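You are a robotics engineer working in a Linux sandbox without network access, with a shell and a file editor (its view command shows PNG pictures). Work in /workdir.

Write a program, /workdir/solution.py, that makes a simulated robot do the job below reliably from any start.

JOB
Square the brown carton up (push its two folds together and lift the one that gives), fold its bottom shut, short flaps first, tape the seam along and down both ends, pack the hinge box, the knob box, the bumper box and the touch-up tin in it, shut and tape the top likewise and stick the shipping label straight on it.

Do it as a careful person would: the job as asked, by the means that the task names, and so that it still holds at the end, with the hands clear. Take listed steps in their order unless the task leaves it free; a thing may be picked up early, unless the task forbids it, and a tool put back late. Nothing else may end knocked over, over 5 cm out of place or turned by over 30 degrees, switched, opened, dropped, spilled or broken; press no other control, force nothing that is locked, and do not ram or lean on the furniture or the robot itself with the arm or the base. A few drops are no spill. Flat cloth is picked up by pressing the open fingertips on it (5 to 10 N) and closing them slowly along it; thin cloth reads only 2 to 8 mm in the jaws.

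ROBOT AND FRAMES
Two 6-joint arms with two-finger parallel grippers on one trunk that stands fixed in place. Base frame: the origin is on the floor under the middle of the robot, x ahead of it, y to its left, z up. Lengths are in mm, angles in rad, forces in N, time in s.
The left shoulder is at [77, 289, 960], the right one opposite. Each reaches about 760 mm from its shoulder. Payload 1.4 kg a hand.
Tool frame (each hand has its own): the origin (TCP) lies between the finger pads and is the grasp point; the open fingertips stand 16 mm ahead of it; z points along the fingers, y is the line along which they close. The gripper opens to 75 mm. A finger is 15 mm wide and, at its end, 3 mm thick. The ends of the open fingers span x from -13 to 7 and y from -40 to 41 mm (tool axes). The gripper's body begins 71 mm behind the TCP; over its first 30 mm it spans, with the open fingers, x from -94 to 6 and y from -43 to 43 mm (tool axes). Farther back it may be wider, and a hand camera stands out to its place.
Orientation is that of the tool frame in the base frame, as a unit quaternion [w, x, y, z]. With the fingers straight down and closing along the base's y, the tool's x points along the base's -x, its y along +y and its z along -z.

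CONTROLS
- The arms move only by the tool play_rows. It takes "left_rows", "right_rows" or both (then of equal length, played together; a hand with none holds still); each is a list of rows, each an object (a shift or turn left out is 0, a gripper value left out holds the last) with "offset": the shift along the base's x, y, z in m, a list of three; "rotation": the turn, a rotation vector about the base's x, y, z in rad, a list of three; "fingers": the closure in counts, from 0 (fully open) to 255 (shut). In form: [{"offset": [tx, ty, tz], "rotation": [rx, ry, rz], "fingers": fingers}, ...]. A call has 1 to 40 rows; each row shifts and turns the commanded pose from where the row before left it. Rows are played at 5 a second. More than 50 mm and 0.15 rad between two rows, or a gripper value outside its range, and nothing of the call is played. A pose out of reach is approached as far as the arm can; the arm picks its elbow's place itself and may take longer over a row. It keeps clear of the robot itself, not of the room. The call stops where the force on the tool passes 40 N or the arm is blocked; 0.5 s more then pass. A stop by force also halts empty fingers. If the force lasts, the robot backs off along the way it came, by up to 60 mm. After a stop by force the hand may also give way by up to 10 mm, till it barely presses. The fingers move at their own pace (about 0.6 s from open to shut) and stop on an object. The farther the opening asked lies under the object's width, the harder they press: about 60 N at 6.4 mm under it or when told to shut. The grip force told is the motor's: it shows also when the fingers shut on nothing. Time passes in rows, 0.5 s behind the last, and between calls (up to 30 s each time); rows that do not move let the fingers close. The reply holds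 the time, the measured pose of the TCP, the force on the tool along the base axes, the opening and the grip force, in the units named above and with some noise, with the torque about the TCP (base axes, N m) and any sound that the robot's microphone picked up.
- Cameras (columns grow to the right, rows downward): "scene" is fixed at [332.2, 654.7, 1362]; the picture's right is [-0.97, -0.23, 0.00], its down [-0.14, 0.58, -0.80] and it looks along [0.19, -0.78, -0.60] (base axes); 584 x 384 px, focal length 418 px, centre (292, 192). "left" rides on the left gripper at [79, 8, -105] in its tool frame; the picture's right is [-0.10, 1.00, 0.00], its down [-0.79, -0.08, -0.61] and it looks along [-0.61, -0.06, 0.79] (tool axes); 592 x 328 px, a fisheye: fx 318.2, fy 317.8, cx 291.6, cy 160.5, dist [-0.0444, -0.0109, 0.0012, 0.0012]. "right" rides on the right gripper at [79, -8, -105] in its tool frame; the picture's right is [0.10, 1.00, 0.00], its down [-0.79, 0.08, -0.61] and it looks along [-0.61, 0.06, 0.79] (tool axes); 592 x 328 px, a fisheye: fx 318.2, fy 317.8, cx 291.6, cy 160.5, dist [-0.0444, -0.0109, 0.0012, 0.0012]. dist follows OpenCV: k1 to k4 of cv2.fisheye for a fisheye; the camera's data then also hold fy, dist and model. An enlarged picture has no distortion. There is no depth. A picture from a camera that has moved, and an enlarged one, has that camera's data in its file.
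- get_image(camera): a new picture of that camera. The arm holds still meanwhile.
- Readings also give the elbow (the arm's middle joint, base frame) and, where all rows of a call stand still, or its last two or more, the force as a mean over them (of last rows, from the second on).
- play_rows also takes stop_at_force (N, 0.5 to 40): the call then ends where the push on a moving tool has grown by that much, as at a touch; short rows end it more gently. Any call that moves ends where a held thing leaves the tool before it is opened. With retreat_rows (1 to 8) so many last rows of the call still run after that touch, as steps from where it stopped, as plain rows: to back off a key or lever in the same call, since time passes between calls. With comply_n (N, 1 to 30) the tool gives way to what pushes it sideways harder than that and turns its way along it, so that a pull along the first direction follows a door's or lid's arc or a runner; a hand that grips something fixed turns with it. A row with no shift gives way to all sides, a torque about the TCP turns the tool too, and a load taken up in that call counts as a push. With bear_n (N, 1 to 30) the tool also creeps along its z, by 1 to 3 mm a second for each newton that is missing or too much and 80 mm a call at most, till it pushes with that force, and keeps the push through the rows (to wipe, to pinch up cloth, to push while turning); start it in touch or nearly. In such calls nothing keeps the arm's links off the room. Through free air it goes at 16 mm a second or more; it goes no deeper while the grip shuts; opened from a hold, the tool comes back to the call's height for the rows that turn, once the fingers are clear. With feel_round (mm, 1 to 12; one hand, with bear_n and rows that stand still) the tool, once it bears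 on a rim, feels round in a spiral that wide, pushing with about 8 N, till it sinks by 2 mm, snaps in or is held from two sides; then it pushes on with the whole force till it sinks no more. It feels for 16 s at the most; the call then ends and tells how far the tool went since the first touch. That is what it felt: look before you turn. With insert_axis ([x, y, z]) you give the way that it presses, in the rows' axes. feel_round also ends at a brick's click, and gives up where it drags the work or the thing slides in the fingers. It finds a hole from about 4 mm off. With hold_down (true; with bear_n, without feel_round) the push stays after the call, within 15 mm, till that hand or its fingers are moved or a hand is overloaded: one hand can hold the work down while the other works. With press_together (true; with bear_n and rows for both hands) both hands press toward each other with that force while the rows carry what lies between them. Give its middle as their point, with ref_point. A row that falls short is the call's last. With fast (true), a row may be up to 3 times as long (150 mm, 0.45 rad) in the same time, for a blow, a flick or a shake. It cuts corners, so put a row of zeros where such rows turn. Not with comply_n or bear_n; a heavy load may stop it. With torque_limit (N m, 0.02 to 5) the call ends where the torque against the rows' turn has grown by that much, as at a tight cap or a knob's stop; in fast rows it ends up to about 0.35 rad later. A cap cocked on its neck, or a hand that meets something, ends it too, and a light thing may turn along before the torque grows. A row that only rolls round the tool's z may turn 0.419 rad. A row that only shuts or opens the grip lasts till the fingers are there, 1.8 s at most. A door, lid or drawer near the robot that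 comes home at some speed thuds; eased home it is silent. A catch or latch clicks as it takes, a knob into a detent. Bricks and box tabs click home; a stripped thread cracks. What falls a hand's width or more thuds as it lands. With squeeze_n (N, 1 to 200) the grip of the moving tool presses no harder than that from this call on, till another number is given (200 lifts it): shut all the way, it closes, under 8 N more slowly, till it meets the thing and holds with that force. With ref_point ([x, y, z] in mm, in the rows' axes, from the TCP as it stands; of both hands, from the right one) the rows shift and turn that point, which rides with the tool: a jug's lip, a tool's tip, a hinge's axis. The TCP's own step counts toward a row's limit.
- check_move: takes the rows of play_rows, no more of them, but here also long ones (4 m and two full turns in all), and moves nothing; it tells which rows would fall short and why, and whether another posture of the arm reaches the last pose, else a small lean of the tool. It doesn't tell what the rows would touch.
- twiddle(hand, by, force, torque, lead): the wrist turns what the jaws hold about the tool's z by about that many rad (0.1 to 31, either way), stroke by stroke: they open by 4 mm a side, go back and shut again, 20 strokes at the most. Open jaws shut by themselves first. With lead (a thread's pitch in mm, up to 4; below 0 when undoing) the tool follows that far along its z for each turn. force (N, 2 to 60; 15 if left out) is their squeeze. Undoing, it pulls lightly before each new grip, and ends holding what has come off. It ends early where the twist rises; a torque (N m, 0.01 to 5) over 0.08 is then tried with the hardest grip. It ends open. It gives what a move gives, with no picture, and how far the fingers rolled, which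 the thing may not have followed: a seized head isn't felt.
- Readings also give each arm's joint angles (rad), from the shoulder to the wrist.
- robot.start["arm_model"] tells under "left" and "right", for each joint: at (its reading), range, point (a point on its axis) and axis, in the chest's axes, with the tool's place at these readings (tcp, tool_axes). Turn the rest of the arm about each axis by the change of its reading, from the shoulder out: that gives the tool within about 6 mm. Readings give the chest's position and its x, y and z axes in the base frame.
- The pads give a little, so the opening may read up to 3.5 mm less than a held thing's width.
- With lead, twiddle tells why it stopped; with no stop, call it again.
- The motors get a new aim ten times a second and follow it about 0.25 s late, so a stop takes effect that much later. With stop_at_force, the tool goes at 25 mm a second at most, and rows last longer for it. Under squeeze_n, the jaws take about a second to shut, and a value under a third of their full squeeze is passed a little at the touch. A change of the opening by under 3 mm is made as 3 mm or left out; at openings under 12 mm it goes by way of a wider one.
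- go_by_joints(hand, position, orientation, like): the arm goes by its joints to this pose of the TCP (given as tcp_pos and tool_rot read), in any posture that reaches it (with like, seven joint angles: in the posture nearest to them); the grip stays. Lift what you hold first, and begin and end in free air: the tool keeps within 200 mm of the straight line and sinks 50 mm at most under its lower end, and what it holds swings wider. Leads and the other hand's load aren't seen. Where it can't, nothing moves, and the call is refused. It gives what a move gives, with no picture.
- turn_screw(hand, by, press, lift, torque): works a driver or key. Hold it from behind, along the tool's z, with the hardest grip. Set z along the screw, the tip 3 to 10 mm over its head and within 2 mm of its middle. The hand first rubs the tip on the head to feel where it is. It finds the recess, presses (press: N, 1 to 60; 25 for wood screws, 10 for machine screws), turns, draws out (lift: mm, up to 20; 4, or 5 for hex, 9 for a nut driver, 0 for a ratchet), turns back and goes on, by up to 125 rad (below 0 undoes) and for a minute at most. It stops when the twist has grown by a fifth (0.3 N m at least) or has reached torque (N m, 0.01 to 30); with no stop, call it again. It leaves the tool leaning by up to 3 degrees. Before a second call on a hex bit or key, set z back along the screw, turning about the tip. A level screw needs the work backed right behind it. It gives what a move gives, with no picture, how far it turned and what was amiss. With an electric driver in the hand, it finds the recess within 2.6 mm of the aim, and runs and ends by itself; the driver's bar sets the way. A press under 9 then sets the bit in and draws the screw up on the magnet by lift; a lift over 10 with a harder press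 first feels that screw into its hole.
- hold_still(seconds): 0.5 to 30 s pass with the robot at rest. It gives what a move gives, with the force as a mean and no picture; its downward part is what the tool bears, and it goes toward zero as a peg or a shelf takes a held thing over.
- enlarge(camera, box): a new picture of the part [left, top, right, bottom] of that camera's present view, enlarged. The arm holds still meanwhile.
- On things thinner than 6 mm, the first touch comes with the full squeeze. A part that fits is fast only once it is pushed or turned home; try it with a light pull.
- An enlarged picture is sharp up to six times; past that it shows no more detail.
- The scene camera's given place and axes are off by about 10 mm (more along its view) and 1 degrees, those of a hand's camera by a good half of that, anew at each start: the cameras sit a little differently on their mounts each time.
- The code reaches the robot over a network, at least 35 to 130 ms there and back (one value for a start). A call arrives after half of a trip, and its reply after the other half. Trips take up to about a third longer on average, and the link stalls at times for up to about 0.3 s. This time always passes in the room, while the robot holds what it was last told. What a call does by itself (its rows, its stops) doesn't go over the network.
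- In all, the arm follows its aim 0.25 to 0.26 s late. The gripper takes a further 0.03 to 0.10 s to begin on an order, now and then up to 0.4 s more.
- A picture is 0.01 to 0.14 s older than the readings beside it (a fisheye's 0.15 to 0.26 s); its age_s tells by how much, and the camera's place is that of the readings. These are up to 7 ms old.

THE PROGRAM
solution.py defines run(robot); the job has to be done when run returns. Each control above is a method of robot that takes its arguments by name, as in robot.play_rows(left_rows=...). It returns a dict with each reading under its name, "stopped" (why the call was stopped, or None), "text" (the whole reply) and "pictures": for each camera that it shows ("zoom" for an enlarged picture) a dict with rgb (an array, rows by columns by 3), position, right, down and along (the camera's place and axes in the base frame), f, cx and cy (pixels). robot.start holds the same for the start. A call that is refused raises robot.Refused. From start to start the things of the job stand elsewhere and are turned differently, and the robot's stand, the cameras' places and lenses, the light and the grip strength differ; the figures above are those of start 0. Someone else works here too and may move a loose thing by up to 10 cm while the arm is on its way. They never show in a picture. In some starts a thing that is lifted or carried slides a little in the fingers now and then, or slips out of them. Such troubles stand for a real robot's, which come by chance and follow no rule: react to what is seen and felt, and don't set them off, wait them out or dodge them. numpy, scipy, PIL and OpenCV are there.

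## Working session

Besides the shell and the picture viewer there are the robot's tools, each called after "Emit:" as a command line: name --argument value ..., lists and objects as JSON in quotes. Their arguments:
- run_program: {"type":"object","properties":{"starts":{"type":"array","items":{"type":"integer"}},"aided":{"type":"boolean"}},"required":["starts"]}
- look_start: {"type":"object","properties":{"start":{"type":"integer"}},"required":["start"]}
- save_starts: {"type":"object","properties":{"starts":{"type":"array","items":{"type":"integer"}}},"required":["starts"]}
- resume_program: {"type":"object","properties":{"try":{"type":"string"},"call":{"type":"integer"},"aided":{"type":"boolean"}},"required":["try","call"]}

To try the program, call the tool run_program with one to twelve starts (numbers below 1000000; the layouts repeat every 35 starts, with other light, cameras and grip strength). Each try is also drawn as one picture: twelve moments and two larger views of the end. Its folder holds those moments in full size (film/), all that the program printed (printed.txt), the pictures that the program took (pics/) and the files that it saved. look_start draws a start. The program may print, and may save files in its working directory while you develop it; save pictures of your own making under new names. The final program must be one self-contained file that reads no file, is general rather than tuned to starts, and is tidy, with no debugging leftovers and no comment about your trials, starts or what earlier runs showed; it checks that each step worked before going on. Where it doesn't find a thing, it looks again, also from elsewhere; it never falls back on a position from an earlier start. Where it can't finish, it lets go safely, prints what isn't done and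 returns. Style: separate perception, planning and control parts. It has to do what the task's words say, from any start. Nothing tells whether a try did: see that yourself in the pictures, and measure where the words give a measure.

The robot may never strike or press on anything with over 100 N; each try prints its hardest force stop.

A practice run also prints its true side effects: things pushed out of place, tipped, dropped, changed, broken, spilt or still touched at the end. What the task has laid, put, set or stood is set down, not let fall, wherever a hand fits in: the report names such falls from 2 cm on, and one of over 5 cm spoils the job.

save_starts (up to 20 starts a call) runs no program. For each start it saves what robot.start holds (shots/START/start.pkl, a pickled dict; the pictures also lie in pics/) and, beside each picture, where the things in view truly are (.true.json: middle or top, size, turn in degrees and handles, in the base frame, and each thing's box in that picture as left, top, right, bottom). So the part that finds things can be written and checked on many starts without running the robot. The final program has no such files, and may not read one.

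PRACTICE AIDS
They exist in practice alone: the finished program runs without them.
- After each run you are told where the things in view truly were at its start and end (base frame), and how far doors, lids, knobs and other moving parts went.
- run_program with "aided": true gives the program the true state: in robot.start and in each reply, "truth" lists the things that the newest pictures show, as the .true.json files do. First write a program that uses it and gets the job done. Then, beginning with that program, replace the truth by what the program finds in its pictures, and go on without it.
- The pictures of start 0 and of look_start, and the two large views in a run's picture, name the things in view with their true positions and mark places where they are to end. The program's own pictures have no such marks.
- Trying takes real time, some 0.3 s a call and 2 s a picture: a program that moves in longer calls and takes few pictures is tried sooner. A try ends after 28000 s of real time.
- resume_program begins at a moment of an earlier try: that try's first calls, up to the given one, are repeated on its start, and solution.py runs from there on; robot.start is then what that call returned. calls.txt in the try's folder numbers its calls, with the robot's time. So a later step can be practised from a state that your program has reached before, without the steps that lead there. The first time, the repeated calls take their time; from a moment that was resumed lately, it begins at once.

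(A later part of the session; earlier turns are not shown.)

```bash
cd /workdir; ./last '^  ' | sed 's/ [BFLR][BT]F=-\?0//g; s/BW=[0-9]* //; s/RW=[0-9]* //; s/\.0//g'
```

```text
runs/013_start8/
  T#17  LW=53 C=[433, 88, 742] yaw -89 tilt 0
   up 60 LW=60 C=[434, 88, 742] yaw -89 tilt 0
   up 65 LW=65 C=[434, 88, 742] yaw -89 tilt 0
   up 70 LW=71 C=[434, 88, 742] yaw -89 tilt 0
   up 75 LW=77 C=[434, 88, 742] yaw -89 tilt 0
  T#22  LW=77 C=[434, 88, 742] yaw -89 tilt 0
   dn 67.5 LW=71 C=[434, 88, 742] yaw -89 tilt 0
   dn 60 LW=63 C=[434, 88, 742] yaw -89 tilt 0
   dn 52.5 LW=54 C=[434, 89, 742] yaw -89 tilt 0
   dn 45 LW=45 C=[434, 89, 742] yaw -89 tilt 0
   dn 37.5 LW=36 C=[434, 89, 742] yaw -89 tilt 0
   dn 30 LW=27 C=[434, 89, 742] yaw -89 tilt 0
   up 35 LW=33 C=[434, 89, 742] yaw -89 tilt 0
   up 40 LW=37 C=[434, 89, 742] yaw -89 tilt 0
   up 45 LW=42 C=[434, 89, 742] yaw -89 tilt 0
   up 50 LW=47 C=[434, 89, 742] yaw -89 tilt 0
   up 55 LW=53 C=[434, 89, 742] yaw -89 tilt 0
   up 60 LW=59 C=[434, 89, 742] yaw -89 tilt 0
   up 65 LW=64 C=[434, 89, 742] yaw -89 tilt 0
   up 70 LW=70 C=[434, 89, 742] yaw -89 tilt 0
   up 75 LW=77 C=[434, 88, 743] yaw -89 tilt 0
   up 80 LW=81 C=[434, 88, 743] yaw -89 tilt 0
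   up 85 LW=87 C=[434, 88, 743] yaw -89 tilt 1
   up 90 LW=92 C=[434, 88, 743] yaw -89 tilt 1
  T#41  LW=92 C=[434, 88, 743] yaw -89 tilt 1
   dn 82.5 LW=87 C=[434, 88, 743] yaw -89 tilt 1
   dn 75 LW=79 C=[434, 88, 743] yaw -89 tilt 0
   dn 67.5 LW=72 C=[434, 88, 742] yaw -89 tilt 0
   dn 60 LW=63 C=[434, 89, 742] yaw -89 tilt 0
   dn 52.5 LW=54 C=[434, 89, 742] yaw -89 tilt 0
   dn 45 LW=46 C=[434, 89, 742] yaw -89 tilt 0
   dn 37.5 LW=36 C=[434, 89, 742] yaw -89 tilt 0
   dn 30 LW=28 C=[434, 89, 742] yaw -89 tilt 0
   up 35 LW=34 C=[434, 89, 742] yaw -89 tilt 0
   up 40 LW=38 C=[434, 89, 742] yaw -89 tilt 0
   up 45 LW=43 C=[434, 89, 742] yaw -89 tilt 0
   up 50 LW=48 C=[434, 89, 742] yaw -89 tilt 0
   up 55 LW=54 C=[434, 89, 742] yaw -89 tilt 0
   up 60 LW=59 C=[434, 89, 742] yaw -89 tilt 0
   up 65 LW=64 C=[434, 89, 742] yaw -89 tilt 0
   up 70 LW=70 C=[434, 89, 742] yaw -89 tilt 0
   up 75 LW=77 C=[434, 89, 743] yaw -89 tilt 0
   up 80 LW=81 C=[434, 89, 743] yaw -89 tilt 0
   up 85 LW=87 C=[434, 88, 743] yaw -89 tilt 1
   up 90 LW=91 C=[434, 88, 743] yaw -89 tilt 1
   up 95 LW=96 C=[434, 88, 743] yaw -89 tilt 1
   up 100 LW=100 C=[434, 88, 743] yaw -89 tilt 1
   up 105 LW=104 C=[434, 88, 743] yaw -89 tilt 1
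  T#65  LW=104 C=[434, 88, 743] yaw -89 tilt 1
   dn 97.5 LW=99 C=[434, 88, 743] yaw -89 tilt 1
   dn 90 LW=93 C=[434, 88, 743] yaw -89 tilt 1
   dn 82.5 LW=86 C=[434, 88, 743] yaw -89 tilt 1
   dn 75 LW=80 C=[434, 88, 743] yaw -89 tilt 0
   dn 67.5 LW=72 C=[434, 88, 742] yaw -89 tilt 0
   dn 60 LW=64 C=[434, 89, 742] yaw -89 tilt 0
   dn 52.5 LW=54 C=[434, 89, 742] yaw -89 tilt 0
   dn 45 LW=46 C=[434, 89, 742] yaw -89 tilt 0
   dn 37.5 LW=37 C=[434, 89, 742] yaw -89 tilt 0
   dn 30 LW=28 C=[434, 89, 742] yaw -89 tilt 0
   up 35 LW=34 C=[434, 89, 742] yaw -89 tilt 0
   up 40 LW=38 C=[434, 89, 742] yaw -89 tilt 0
   up 45 LW=44 C=[434, 89, 742] yaw -89 tilt 0
   up 50 LW=49 C=[434, 89, 742] yaw -89 tilt 0
   up 55 LW=54 C=[434, 89, 742] yaw -89 tilt 0
   up 60 LW=60 C=[434, 89, 742] yaw -89 tilt 0
   up 65 LW=66 C=[434, 89, 742] yaw -89 tilt 0
   up 70 LW=71 C=[434, 89, 742] yaw -89 tilt 0
   up 75 LW=78 C=[434, 89, 743] yaw -89 tilt 0
   up 80 LW=82 C=[434, 89, 743] yaw -89 tilt 0
   up 85 LW=88 C=[434, 88, 743] yaw -89 tilt 1
   up 90 LW=92 C=[434, 88, 743] yaw -89 tilt 1
   up 95 LW=96 C=[434, 88, 743] yaw -89 tilt 1
   up 100 LW=100 C=[434, 88, 743] yaw -89 tilt 1
   up 105 LW=105 C=[434, 88, 743] yaw -89 tilt 1
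   up 110 LW=108 C=[434, 88, 743] yaw -89 tilt 1
   up 115 LW=113 C=[434, 88, 744] yaw -89 tilt 1
   up 120 LW=117 C=[434, 88, 744] yaw -89 tilt 1
  T#94  LW=117 C=[434, 88, 744] yaw -89 tilt 1
   dn 112.5 LW=112 C=[434, 88, 743] yaw -89 tilt 1
   dn 105 LW=105 C=[434, 88, 743] yaw -89 tilt 1
   dn 97.5 LW=100 C=[434, 88, 743] yaw -89 tilt 1
   dn 90 LW=93 C=[434, 88, 743] yaw -89 tilt 1
   dn 82.5 LW=86 C=[434, 88, 743] yaw -89 tilt 0
   dn 75 LW=80 C=[434, 88, 742] yaw -89 tilt 0
   dn 67.5 LW=73 C=[434, 88, 742] yaw -89 tilt 0
   dn 60 LW=64 C=[434, 88, 742] yaw -89 tilt 0
   dn 52.5 LW=56 C=[434, 88, 742] yaw -89 tilt 0
   dn 45 LW=47 C=[434, 89, 742] yaw -89 tilt 0
   dn 37.5 LW=37 C=[434, 89, 742] yaw -89 tilt 0
   dn 30 LW=28 C=[434, 89, 742] yaw -89 tilt 0
   up 35 LW=35 C=[434, 89, 742] yaw -89 tilt 0
   up 40 LW=39 C=[434, 89, 742] yaw -89 tilt 0
   up 45 LW=44 C=[434, 89, 742] yaw -89 tilt 0
   up 50 LW=49 C=[434, 89, 742] yaw -89 tilt 0
   up 55 LW=55 C=[434, 89, 742] yaw -89 tilt 0
   up 60 LW=60 C=[434, 89, 742] yaw -89 tilt 0
   up 65 LW=66 C=[434, 89, 742] yaw -89 tilt 0
   up 70 LW=71 C=[434, 89, 742] yaw -89 tilt 0
   up 75 LW=78 C=[434, 88, 743] yaw -89 tilt 0
   up 80 LW=82 C=[434, 88, 743] yaw -89 tilt 0
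   up 85 LW=88 C=[434, 88, 743] yaw -89 tilt 1
   up 90 LW=92 C=[434, 88, 743] yaw -89 tilt 1
   up 95 LW=96 C=[434, 88, 743] yaw -89 tilt 1
   up 100 LW=100 C=[434, 88, 743] yaw -89 tilt 1
   up 105 LW=104 C=[434, 88, 743] yaw -89 tilt 1
   up 110 LW=109 C=[434, 88, 743] yaw -89 tilt 1
   up 115 LW=113 C=[434, 88, 743] yaw -89 tilt 1
   up 120 LW=117 C=[434, 88, 744] yaw -89 tilt 1
   up 125 LW=121 C=[434, 88, 744] yaw -89 tilt 1
   up 130 LW=131 C=[429, 67, 742] yaw -89 tilt 0
   up 135 LW=135 C=[429, 63, 743] yaw -89 tilt 1
  T#128  LW=135 C=[429, 63, 743] yaw -89 tilt 1
   dn 127.5 LW=132 C=[429, 62, 742] yaw -89 tilt 0
   dn 120 LW=126 C=[430, 62, 742] yaw -89 tilt 0
   dn 112.5 LW=120 C=[430, 62, 742] yaw -89 tilt 0
   dn 105 LW=114 C=[430, 62, 742] yaw -89 tilt 0
   dn 97.5 LW=107 C=[430, 62, 742] yaw -89 tilt 0
   dn 90 LW=101 C=[430, 62, 742] yaw -89 tilt 0
   dn 82.5 LW=96 C=[430, 62, 742] yaw -89 tilt 0
   dn 75 LW=90 C=[430, 62, 742] yaw -89 tilt 0
   dn 67.5 LW=84 C=[430, 62, 742] yaw -89 tilt 0
   dn 60 LW=78 C=[430, 62, 742] yaw -89 tilt 0
   dn 52.5 LW=71 C=[430, 62, 742] yaw -89 tilt 0
  STOP 140 stopped in row 2 (right hand): the force on the tool passed its limit at 40 N (the readings are from after the stop); the commanded pose is
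  TEXT 140 stopped in row 2 (right hand): the force on the tool passed its limit at 40 N (the readings are from after the stop); the commanded pose is
   dn 45 LW=50 C=[432, 89, 743] yaw -90 tilt 0
   dn 37.5 LW=41 C=[432, 90, 743] yaw -90 tilt 0
   dn 30 LW=30 C=[432, 90, 743] yaw -90 tilt 0
```

```bash
cd /workdir; grep -E '^#(12[4-9]|13[0-9]|14[0-2]) ' runs/013_start8/log.txt | cut -c1-120; grep STOP runs/013_start8/log.txt
```

```text
#124 t126.8 r aim [422.   42.4 870.9] err [ 0.6  5.2 18.8] [ 3.4 -1.4  1. ] F [ 1.5 -0.4  7.1] w 0.0
#125 t127.9 r aim [422.   52.9 863.9] err [ 1.4  5.8 20.3] [ 3.4 -1.5  1.2] F [2.5 1.2 6.2] w 0.0
#126 t128.9 r aim [422.   62.6 855.9] err [-2.7  3.4 10.5] [ 2.2 -0.4  1.4] F [ 1.9 -0.3  5. ] w 0.0
#127 t130.0 r aim [422.   71.6 847.1] err [-2.8 -1.3 13. ] [2.1 0.3 1.2] F [ 1.7 -5.3  6. ] w 0.0
#129 t131.1 r aim [422.   57.8 860. ] err [-0.1  2.8  5.1] [ 1.5 -0.8  0.4] F [-1.5  1.6 -2.5] w 0.0
#130 t132.1 r aim [422.   42.4 870.9] err [0.2 2.4 4.9] [ 1.5 -0.6  0.4] F [-0.8  0.9 -2.5] w 0.0
#131 t133.0 r aim [422.   25.5 879.6] err [-0.6  3.3  5.4] [ 1.5 -0.4  0.2] F [-2.3  0.9 -2.5] w 0.0
#132 t134.0 r aim [422.    7.4 885.9] err [1.3 3.1 7.8] [ 1.6 -0.5  0.2] F [-0.6  0.  -3.1] w 0.0
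#133 t135.1 r aim [422.  -11.5 889.7] err [ 1.   3.8 10.1] [ 2.3 -0.5  0.2] F [-1.7  1.5 -0.8] w 0.0
#134 t136.1 r aim [422. -31. 891.] err [ 1.9  4.9 13.2] [ 2.8 -0.7  0.1] F [-0.6  1.3 -0.8] w 0.0
#135 t137.1 r aim [422.  -50.7 889.7] err [ 1.6  7.4 16.4] [ 3.6 -0.7  0.3] F [-0.3  0.5  0.4] w 0.0
#136 t138.1 r aim [422.  -70.2 885.9] err [ 1.8  9.2 20.8] [ 4.2 -1.1  0.2] F [-1.1  1.8  2. ] w 0.0
#137 t139.0 r aim [422.  -89.3 879.6] err [ 1.2 10.5 25.7] [ 5.1 -1.  -0.2] F [7.  1.1 6.4] w 0.0
#138 t140.0 r aim [ 422.  -107.6  870.9] err [ 1.4 13.3 31.1] [ 6.1 -0.8 -0.6] F [ 1.3 -1.3 10.1] w 0.0
#139 t141.0 r aim [ 422.  -124.8  860. ] err [ 0.8 11.1 35.5] [ 7.7  0.2 -1.3] F [-1.2 -2.7 14.2] w 0.0
#140 t142.4 r aim [ 421.7 -140.3  865.4] err [0. 0. 0.] [0. 0. 0.] F [-3.2 -1.5  0.5] w 0.0
#141 t143.6 r aim [ 422.  -154.7  832.3] err [-0.6 -4.1 14.2] [ 0.6  0.5 -1.1] F [-2.1 -6.8  8.8] w 0.0
#142 t144.5 r aim [ 422.  -166.9  816. ] err [-0.8 -9.2  5.9] [-1.3  0.7 -0.7] F [ 0.5 -5.5  6.3] w 0.0
  STOP 140 stopped in row 2 (right hand): the force on the tool passed its limit at 40 N (the readings are from after the stop); the commanded pose is now the measured one
```

View /workdir/v/a.png

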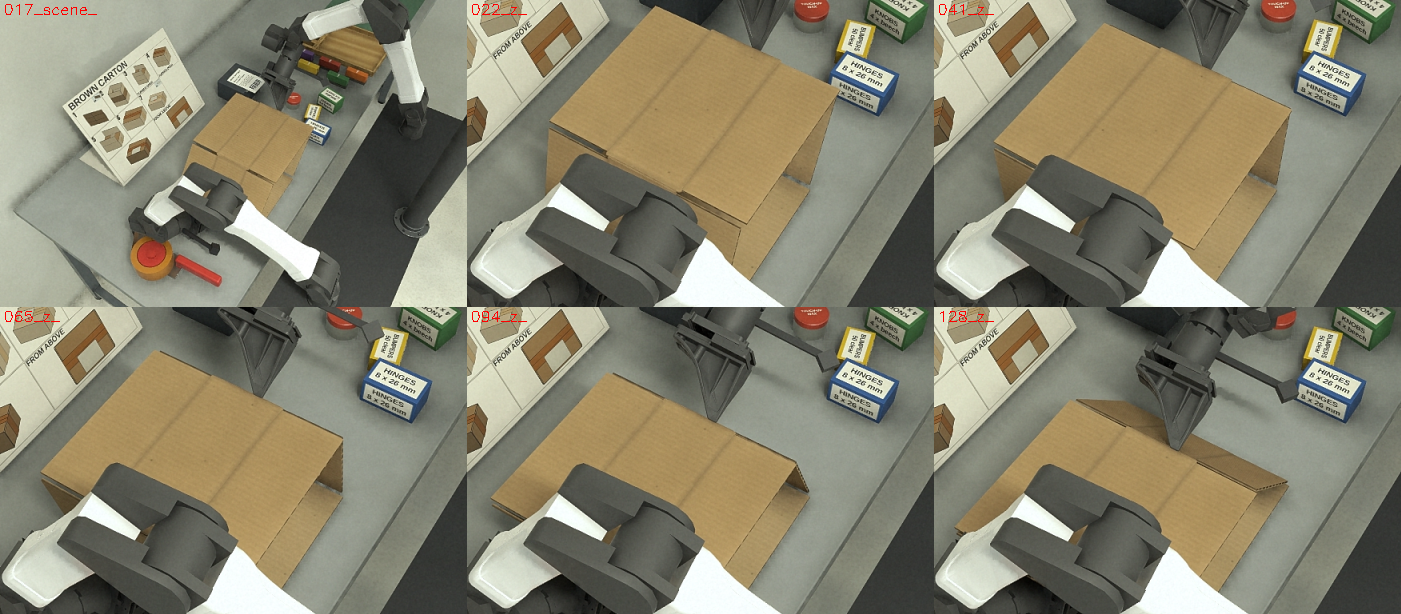

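```bash
cd /workdir && ls && cat mk last && ls runs exp src
```

```text
__pycache__
exp
last
mk
mont.py
pics
runs
shots
solution.py
src
start0
tile.py
v
#!/bin/bash
# mk expfile [try call]: build a development solution.py
cd /workdir
{ cat src/[0-5]*.py; if [ -n "$2" ]; then echo "RESUME=('$2',$3)"; else echo "RESUME=None"; fi; cat exp/dev.py exp/$1.py; } > solution.py
python3 -m py_compile solution.py
#!/bin/bash
# show log of newest run (filter $1) and montage its pictures ($2 cols, $3 scale)
cd /workdir; d=$(ls -d runs/*/ | tail -1); echo $d; grep -E "${1:-.}" $d/log.txt | cut -c1-${W:-150}; tail -5 $d/printed.txt; ls $d/st/*.png >/dev/null 2>&1 && ./tile.py v/a.png ${2:-3} ${3:-0.8} $d/st/*.png
exp:
dev.py
e1.py
e2.py
e3.py
e3b.py
e3c.py
e4.py
e5.py
e5b.py
kin.py
lib0.py
t.py
t2.py

runs:
002_start1
004_start9
005_start9
006_start9
007_start34
008_start8
009_start8
010_start8
011_start34
011_start9
012_start8
013_start8

src:
00_base.py
10_arm.py
50_control.py
```

```bash
cd /workdir && cat src/00_base.py src/10_arm.py src/50_control.py exp/dev.py exp/e5.py
```

```text
"""Erect, tape, pack, close and label a carton with two soft arms."""
import itertools

import cv2
import numpy as np
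from scipy import ndimage
from scipy.optimize import least_squares
from scipy.spatial.transform import Rotation

# ----------------------------------------------------------------------------
# Geometry
# ----------------------------------------------------------------------------

EX, EY, EZ = np.eye(3)


class Failure(Exception):
    """A step did not work and could not be put right."""


def vec(*values):
    return np.array(values, float)


def unit(v):
    v = np.asarray(v, float)
    return v / np.linalg.norm(v)


def turn(rotvec):
    return Rotation.from_rotvec(rotvec).as_matrix()


def turn_vector(matrix):
    return Rotation.from_matrix(matrix).as_rotvec()


def rx(degrees):
    return turn(EX * np.radians(degrees))


def ry(degrees):
    return turn(EY * np.radians(degrees))


def rz(degrees):
    return turn(EZ * np.radians(degrees))


def sind(degrees):
    return np.sin(np.radians(degrees))


def cosd(degrees):
    return np.cos(np.radians(degrees))


def wrap(degrees, period=360.0):
    return (degrees + period / 2) % period - period / 2


class Pose:
    """A rigid frame: origin p (mm) and axes R (columns)."""

    def __init__(self, p=(0, 0, 0), R=None):
        self.p = np.array(p, float)
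        self.R = np.eye(3) if R is None else np.array(R, float)

    def __matmul__(self, other):
        return Pose(self.p + self.R @ other.p, self.R @ other.R)

    def __call__(self, points):
        return np.asarray(points, float) @ self.R.T + self.p

    def inverse(self):
        return Pose(-self.R.T @ self.p, self.R.T)

    def shifted(self, offset):
        return Pose(self.p + offset, self.R)

    def blend(self, other, t):
        return Pose(self.p + t * (other.p - self.p), turn(t * turn_vector(other.R @ self.R.T)) @ self.R)

    def gap(self, other):
        """Distance (mm) and angle (rad) to another frame."""
        return np.linalg.norm(other.p - self.p), np.linalg.norm(turn_vector(other.R @ self.R.T))

    @property
    def yaw(self):
        return np.degrees(np.arctan2(self.R[1, 0], self.R[0, 0]))


def axes(z, y):
    """Tool axes with the fingers along z, closing as nearly as may be along y."""
    z = unit(z)
    y = unit(np.asarray(y, float) - z * np.dot(y, z))
    return np.column_stack([np.cross(y, z), y, z])


# ----------------------------------------------------------------------------
# Model of the arms
# ----------------------------------------------------------------------------

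SIDE = {"left": 1, "right": -1}
DOWN = axes(-EZ, EY)
TIP = 16.0
UPPER_ARM, FOREARM, FOREARM_BEND, WRIST, HAND, HAND_OFFSET = 264.0, 252.2, 0.2402, 74.0, 166.3, 44.1
JOINT_RANGE = np.array([[-2.58, 3.02], [-1.536, 2.059], [0.035, 3.054],
                        [-1.536, 1.536], [0.035, 3.107], [-2.059, 2.059]])
JOINT_STIFFNESS = vec(80, 80, 80, 11, 11, 11)
JOINT_LAG = vec(8.3, 10, 10, 20, 17, 13) / 1000
JOINT_LAG_PER_NM = vec(0, 2, 2, 0, 0, 0) / 1000


def at_tip(point, R):
    """The tool pose that has the fingertips' middle at a point."""
    return Pose(np.asarray(point, float) - TIP * R[:, 2], R)


def arm_chain(hand, q):
    """Tool pose, and a point and the axis of each joint, at the joint angles q."""
    side = SIDE[hand]
    out = vec(np.cos(q[0]), -side * np.sin(q[0]), 0)
    across = vec(-out[1], out[0], 0)

    def along(angle):
        return np.sin(angle) * out + np.cos(angle) * EZ

    pitch, swing, roll = q[1] + q[2] + q[3], side * (q[4] - np.pi / 2), -side * q[5]
    z = np.cos(swing) * along(pitch) + np.sin(swing) * across
    x0 = along(pitch + np.pi / 2)
    y0 = np.cos(swing) * across - np.sin(swing) * along(pitch)
    x, y = np.cos(roll) * x0 + np.sin(roll) * y0, np.cos(roll) * y0 - np.sin(roll) * x0
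    foot = vec(60, 300 * side, 960)
    shoulder = foot + 20 * out
    elbow = shoulder + UPPER_ARM * along(q[1])
    wrist = elbow + FOREARM * along(q[1] + q[2] - FOREARM_BEND)
    knuckle = wrist + WRIST * along(pitch)
    tool = Pose(knuckle + HAND * z + HAND_OFFSET * x, np.column_stack([x, y, z]))
    return (tool, np.array([foot, shoulder, elbow, wrist, knuckle, knuckle]),
            np.array([-side * EZ, across, across, across, -side * x0, -side * z]))


def arm_joints(hand, tool):
    """Joint angles for a tool pose, and their margin (rad) to the limits; below 0 it is out of reach."""
    side, z = SIDE[hand], tool.R[:, 2]
    knuckle = tool.p - HAND * z - HAND_OFFSET * tool.R[:, 0] - vec(60, 300 * side, 960)
    heading = np.arctan2(knuckle[1], knuckle[0])
    out = vec(np.cos(heading), np.sin(heading), 0)
    across = vec(-out[1], out[0], 0)
    pitch = np.arctan2(z @ out, z[2]) % (2 * np.pi)
    swing = np.arcsin(np.clip(z @ across, -1, 1))
    reach, height = knuckle @ out - WRIST * np.sin(pitch) - 20, knuckle[2] - WRIST * np.cos(pitch)
    span = np.hypot(reach, height)
    bend = np.arccos(np.clip((span ** 2 - UPPER_ARM ** 2 - FOREARM ** 2) / (2 * UPPER_ARM * FOREARM), -1, 1))
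    lean = np.arctan2(reach, height) - np.arctan2(FOREARM * np.sin(bend), UPPER_ARM + FOREARM * np.cos(bend))
    x0 = np.cos(pitch) * out - np.sin(pitch) * EZ
    roll = np.arctan2(-x0 @ tool.R[:, 1], x0 @ tool.R[:, 0])
    q = vec(-side * heading, lean, bend + FOREARM_BEND, pitch - lean - bend - FOREARM_BEND,
            np.pi / 2 + side * swing, -side * roll)
    margin = min((q - JOINT_RANGE[:, 0]).min(), (JOINT_RANGE[:, 1] - q).min(), (UPPER_ARM + FOREARM - span) / 150)
    return q, margin


def joint_torques(hand, q, point, force):
    """Torques (N m) with which the joints exert a force at a point given in the tool frame."""
    tool, points, joint_axes = arm_chain(hand, q)
    return np.cross(joint_axes, tool(point) - points) @ force / 1000


def weight_torques(hand, q):
    """Torques (N m) that the arm's own weight puts on the joints."""
    tool, points, joint_axes = arm_chain(hand, q)
    masses = ((1, 1.47, (points[1] + points[2]) / 2), (2, 0.98, (points[2] + points[3]) / 2),
              (3, 0.47, 0.2 * points[3] + 0.8 * points[4] + 55 * SIDE[hand] * joint_axes[4]),
              (4, 0.4, points[4]), (5, 0.7, tool((-34, 0, -86))))
    torques = np.zeros(6)
    for link, mass, centre in masses:
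        torques[:link + 1] -= 9.81e-3 * mass * np.cross(joint_axes, centre - points)[:link + 1, 2]
    return torques


# ----------------------------------------------------------------------------
# Control
# ----------------------------------------------------------------------------

class Aim:
    """Where a tool is to be, with what force it is to push there, and how its fingers are to stand."""

    def __init__(self, pose, force=(0, 0, 0), fingers=None):
        self.pose, self.force, self.fingers = pose, np.array(force, float), fingers

    def blend(self, other, t):
        return Aim(self.pose.blend(other.pose, t), self.force + t * (other.force - self.force), other.fingers)


class Arm:
    """One arm's readings and command, which leads the aim by the joints' friction and give."""

    def __init__(self, hand, reply):
        self.hand = hand
        self.read(reply)
        self.command = self.reading
        self.aim = Aim(self.pose)
        self.sense = np.zeros(6)
        self.trim = np.zeros(6)
        self.contact = vec(0, 0, TIP)
        self.load = (vec(0, 0, 0), 0.0)

    def read(self, reply):
        w, x, y, z = reply[self.hand + "_tool_rot"]
        self.q = np.delete(np.array(reply[self.hand + "_joint angles"], float), 2)
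        self.reading = Pose(reply[self.hand + "_tcp_pos"], Rotation.from_quat([x, y, z, w]).as_matrix())
        self.width = reply[self.hand + "_width"]
        self.force = np.array(reply[self.hand + "_ft_force"], float)

    @property
    def pose(self):
        return self.reading

    @property
    def tip(self):
        return self.pose((0, 0, TIP))

    def joints_for(self, pose):
        return arm_joints(self.hand, pose)

    def command_for(self, aim):
        """Advance to the next aim and give the pose to command for it."""
        before, _ = self.joints_for(self.aim.pose)
        q, margin = self.joints_for(aim.pose)
        if margin < -0.05:
            raise Failure(f"the {self.hand} hand cannot reach {aim.pose.p.round()}")
        self.sense = np.clip(self.sense + (q - before) / 0.003, -1, 1)
        self.aim = aim
        effort = (joint_torques(self.hand, q, self.contact, aim.force)
                  + joint_torques(self.hand, q, self.load[0], self.load[1] * EZ))
        lag = JOINT_LAG + JOINT_LAG_PER_NM * np.abs(effort - weight_torques(self.hand, q))
        q = q + self.sense * lag + effort / JOINT_STIFFNESS + self.trim
        q = np.clip(q, JOINT_RANGE[:, 0] + 0.03, JOINT_RANGE[:, 1] - 0.03)
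        q[2] = max(q[2], FOREARM_BEND + 0.2)
        return arm_chain(self.hand, q)[0]


class Hands:
    """Moves both arms along aims."""

    def __init__(self, robot):
        self.robot = robot
        self.arms = {hand: Arm(hand, robot.start) for hand in SIDE}
        self.left, self.right = self.arms["left"], self.arms["right"]

    def __getitem__(self, hand):
        return self.arms[hand]

    def move(self, speed=180.0, rest=0, options=None, **paths):
        """Take each named hand through its aims (or poses) at a speed in mm/s; paths run in step."""
        paths = {hand: [a if isinstance(a, Aim) else Aim(a) for a in (path if isinstance(path, list) else [path])]
                 for hand, path in paths.items()}
        rows = {hand: [] for hand in paths}
        last = {hand: self[hand].aim for hand in paths}
        for index in range(max(map(len, paths.values()))):
            goals = {hand: path[min(index, len(path) - 1)] for hand, path in paths.items()}
            count = 1
            for hand, goal in goals.items():
                distance, angle = last[hand].pose.gap(goal.pose)
                push = np.linalg.norm(goal.force - last[hand].force)
                count = max(count, 5 * max(distance, 250 * angle, 3 * push) / speed, angle / 0.135)
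            count = int(np.ceil(count - 1e-6))
            for hand, goal in goals.items():
                rows[hand] += [last[hand].blend(goal, (k + 1) / count) for k in range(count)]
            last = goals
        return self.play({hand: aims + [aims[-1]] * rest for hand, aims in rows.items()}, options or {})

    def play(self, aims, options):
        """Play one aim a row; False if the robot stopped on the way."""
        rows = {hand: [] for hand in aims}
        for together in zip(*aims.values()):
            commands = {hand: self[hand].command_for(aim) for hand, aim in zip(aims, together)}
            gaps = np.array([self[hand].command.gap(command) for hand, command in commands.items()])
            parts = int(max(1, np.ceil((gaps / (49.0, 0.149)).max())))
            for (hand, command), aim in zip(commands.items(), together):
                arm = self[hand]
                row = {"offset": ((command.p - arm.command.p) / parts / 1000).tolist(),
                       "rotation": (turn_vector(command.R @ arm.command.R.T) / parts).tolist()}
                if aim.fingers is not None:
                    row["fingers"] = int(np.clip(round(255 * (1 - aim.fingers / 75)), 0, 255))
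                rows[hand] += [row] * parts
                arm.command = command
        for first in range(0, len(next(iter(rows.values()))), 40):
            reply = self.robot.play_rows(**{hand + "_rows": r[first:first + 40] for hand, r in rows.items()}, **options)
            for arm in self.arms.values():
                arm.read(reply)
            if reply["stopped"]:
                for arm in self.arms.values():
                    arm.command, arm.aim, arm.sense = arm.reading, Aim(arm.pose), np.zeros(6)
                return False
        return True

    def grip(self, squeeze=200.0, **widths):
        """Set the opening (mm) of the named hands."""
        aims = {hand: [Aim(self[hand].aim.pose, self[hand].aim.force, width)] * 3 for hand, width in widths.items()}
        return self.play(aims, {"squeeze_n": squeeze})


# ---- development harness
import pickle, time, json, os, traceback
np.set_printoptions(linewidth=200,suppress=True,precision=1)
class Proxy:
    def __init__(s,robot,n0=0): s._r=robot; s.n=n0; s.start=robot.start; s.Refused=robot.Refused; s.last=robot.start; s.T={}; s._t(robot.start)
    def _t(s,r):
        s.now={t['name'].replace('brown carton ',''):t for t in r.get('truth',[])}; s.T.update(s.now)
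    def __getattr__(s,k):
        f=getattr(s._r,k)
        def g(**kw):
            r=f(**kw); s.n+=1; s._t(r)
            if 'time_s' in r: s.last=r
            if r['stopped']: log('  STOP',s.n,r['stopped'])
            for l in r['text'].split('\n'):
                if k=='play_rows' and not l.startswith(('time_s','left_','right_','chest','left joints','right joints','stops so')): log('  TEXT',s.n,l)
            return r
        return g
_lf=[]
def log(*a):
    if not _lf: _lf.append(open('log.txt','w'))
    print(*a,file=_lf[0],flush=True)
def abbr(n): return ''.join(w[0] for w in n.split()).upper()
def tline(T):
    c=T.get('brown carton')
    return ' '.join(f"{abbr(n)}={t['now']:.0f}" for n,t in sorted(T.items(),key=lambda x:x[0].split()[::-1]) if 'now' in t)+(f" C={c['centre']} yaw {c['yaw']} tilt {c['tilt']}" if c else '')
_play=Hands.play
def play(self,aims,options):
    ok=_play(self,aims,options); r=self.robot
    for h in aims:
        a=self[h]; log(f"#{r.n} t{r.last['time_s']} {h[0]} aim",a.aim.pose(a.contact),'err',a.pose(a.contact)-a.aim.pose(a.contact),np.degrees(turn_vector(a.pose.R@a.aim.pose.R.T)),'F',a.force,'w',a.width)
    pickle.dump(self.arms,open(f'st/{r.n}.pkl','wb'))
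    return ok
Hands.play=play
def snap(robot,cam='scene',tag=''):
    r=robot.get_image(camera=cam); log(f'  T#{robot.n}',tag,tline(robot.now)); 
    cv2.imwrite(f'st/{robot.n:03d}_{cam}_{tag}.png',r['pictures'][cam]['rgb'][...,::-1]); return robot.now
def zoomat(robot,P,rad=200,tag=''):
    pic=pickle.load(open('/workdir/exp/scene.pkl','rb')) if 'scene' not in robot.start['pictures'] else robot.start['pictures']['scene']
    d=np.array(P,float)-pic['position']; z=d@pic['along']; u,v=pic['cx']+pic['f']*(d@pic['right'])/z,pic['cy']+pic['f']*(d@pic['down'])/z; s=rad*pic['f']/z
    r=robot.enlarge(camera='scene',box=[int(max(0,u-s*1.52)),int(max(0,v-s)),int(min(584,u+s*1.52)),int(min(384,v+s))]); log(f'  T#{robot.n}',tag,tline(robot.now))
    cv2.imwrite(f'st/{robot.n:03d}_z_{tag}.png',r['pictures']['zoom']['rgb'][...,::-1]); return robot.now
class _U(pickle.Unpickler):
    def find_class(s,m,n): return globals()[n] if n in globals() and not m.startswith(('numpy','scipy')) else super().find_class(m,n)
def setup(robot):
    import sys,types
    if __name__ not in sys.modules or not hasattr(sys.modules[__name__],'Arm'):
        m=sys.modules.setdefault(__name__,types.ModuleType(__name__)); m.__dict__.update({k:v for k,v in globals().items() if isinstance(v,type)})
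    os.makedirs('st',exist_ok=True)
    robot=Proxy(robot,RESUME[1] if RESUME else 0); H=Hands(robot)
    if RESUME:
        n=RESUME[1]
        while not os.path.exists(f'/workdir/runs/{RESUME[0]}/st/{n}.pkl'): n-=1
        for h,a in _U(open(f'/workdir/runs/{RESUME[0]}/st/{n}.pkl','rb')).load().items(): H[h].__dict__.update(a.__dict__)
        robot.start['pictures']['scene']=pickle.load(open(f'/workdir/runs/{RESUME[0]}/st/scene.pkl','rb'))
    pickle.dump(robot.start['pictures']['scene'],open('st/scene.pkl','wb'))
    return robot,H
def run(robot):
    robot,H=setup(robot)
    RL=rx(-10)@DOWN; RR=rx(25)@DOWN
    H.move(left=Aim(at_tip([425,295,820],RL),fingers=0),right=Aim(at_tip([425,-232,840],RR),fingers=0))
    H.move(left=Aim(at_tip([422,295,740],RL),(0,0,-2)),right=Aim(at_tip([422,-232,740],RR),(0,0,-2)),speed=60)
    H.move(left=Aim(at_tip([422,202,740],RL),(0,0,-1)),speed=50)
    RL=rx(-45)@DOWN
    H.move(left=Aim(at_tip([422,202,740],RL),(0,0,-5)))
    L=lambda f: Aim(at_tip([422,202,740],RL),(0,-f*0.6,-5-f*0.2))
    H.move(left=L(8),right=[at_tip([422,-217,741],RR),Aim(at_tip([422,-217,741],RR),(0,8,0))],speed=50)
    H.move(right=Aim(at_tip([422,-215,775],RR),(0,8,0)),speed=50)
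    zoomat(robot,[422,0,800],200)
    for f in (14,18,21,24,27,5):
        H.move(left=L(f),right=Aim(at_tip([422,-215,775],RR),(0,f,0)),speed=50); log(tline(robot.now))
    zoomat(robot,[422,0,800],200)
    def arc(a,f=2): return Aim(at_tip([422,-43-175*cosd(a)+3*sind(a),741+168*sind(a)-12],rx(25+a/4)@DOWN),(0,f,0))
    H.move(right=[arc(a,4) for a in (20,30,40,50)]+[arc(60,1)],speed=50); log(tline(robot.now))
    H.move(left=Aim(at_tip([422,202,741],rx(-56)@DOWN),(0,0,-3)))
    for a in (50,40,30,40,50,60,70,80,90,80,70,60,50,40,60,80,90,100,110,120,130,120,110,100,90,80,70,60,50):
        H.move(right=arc(a,0),speed=40); log('   ',a,tline(robot.now))
        if a in(130,90): zoomat(robot,[422,50,820],200)
```

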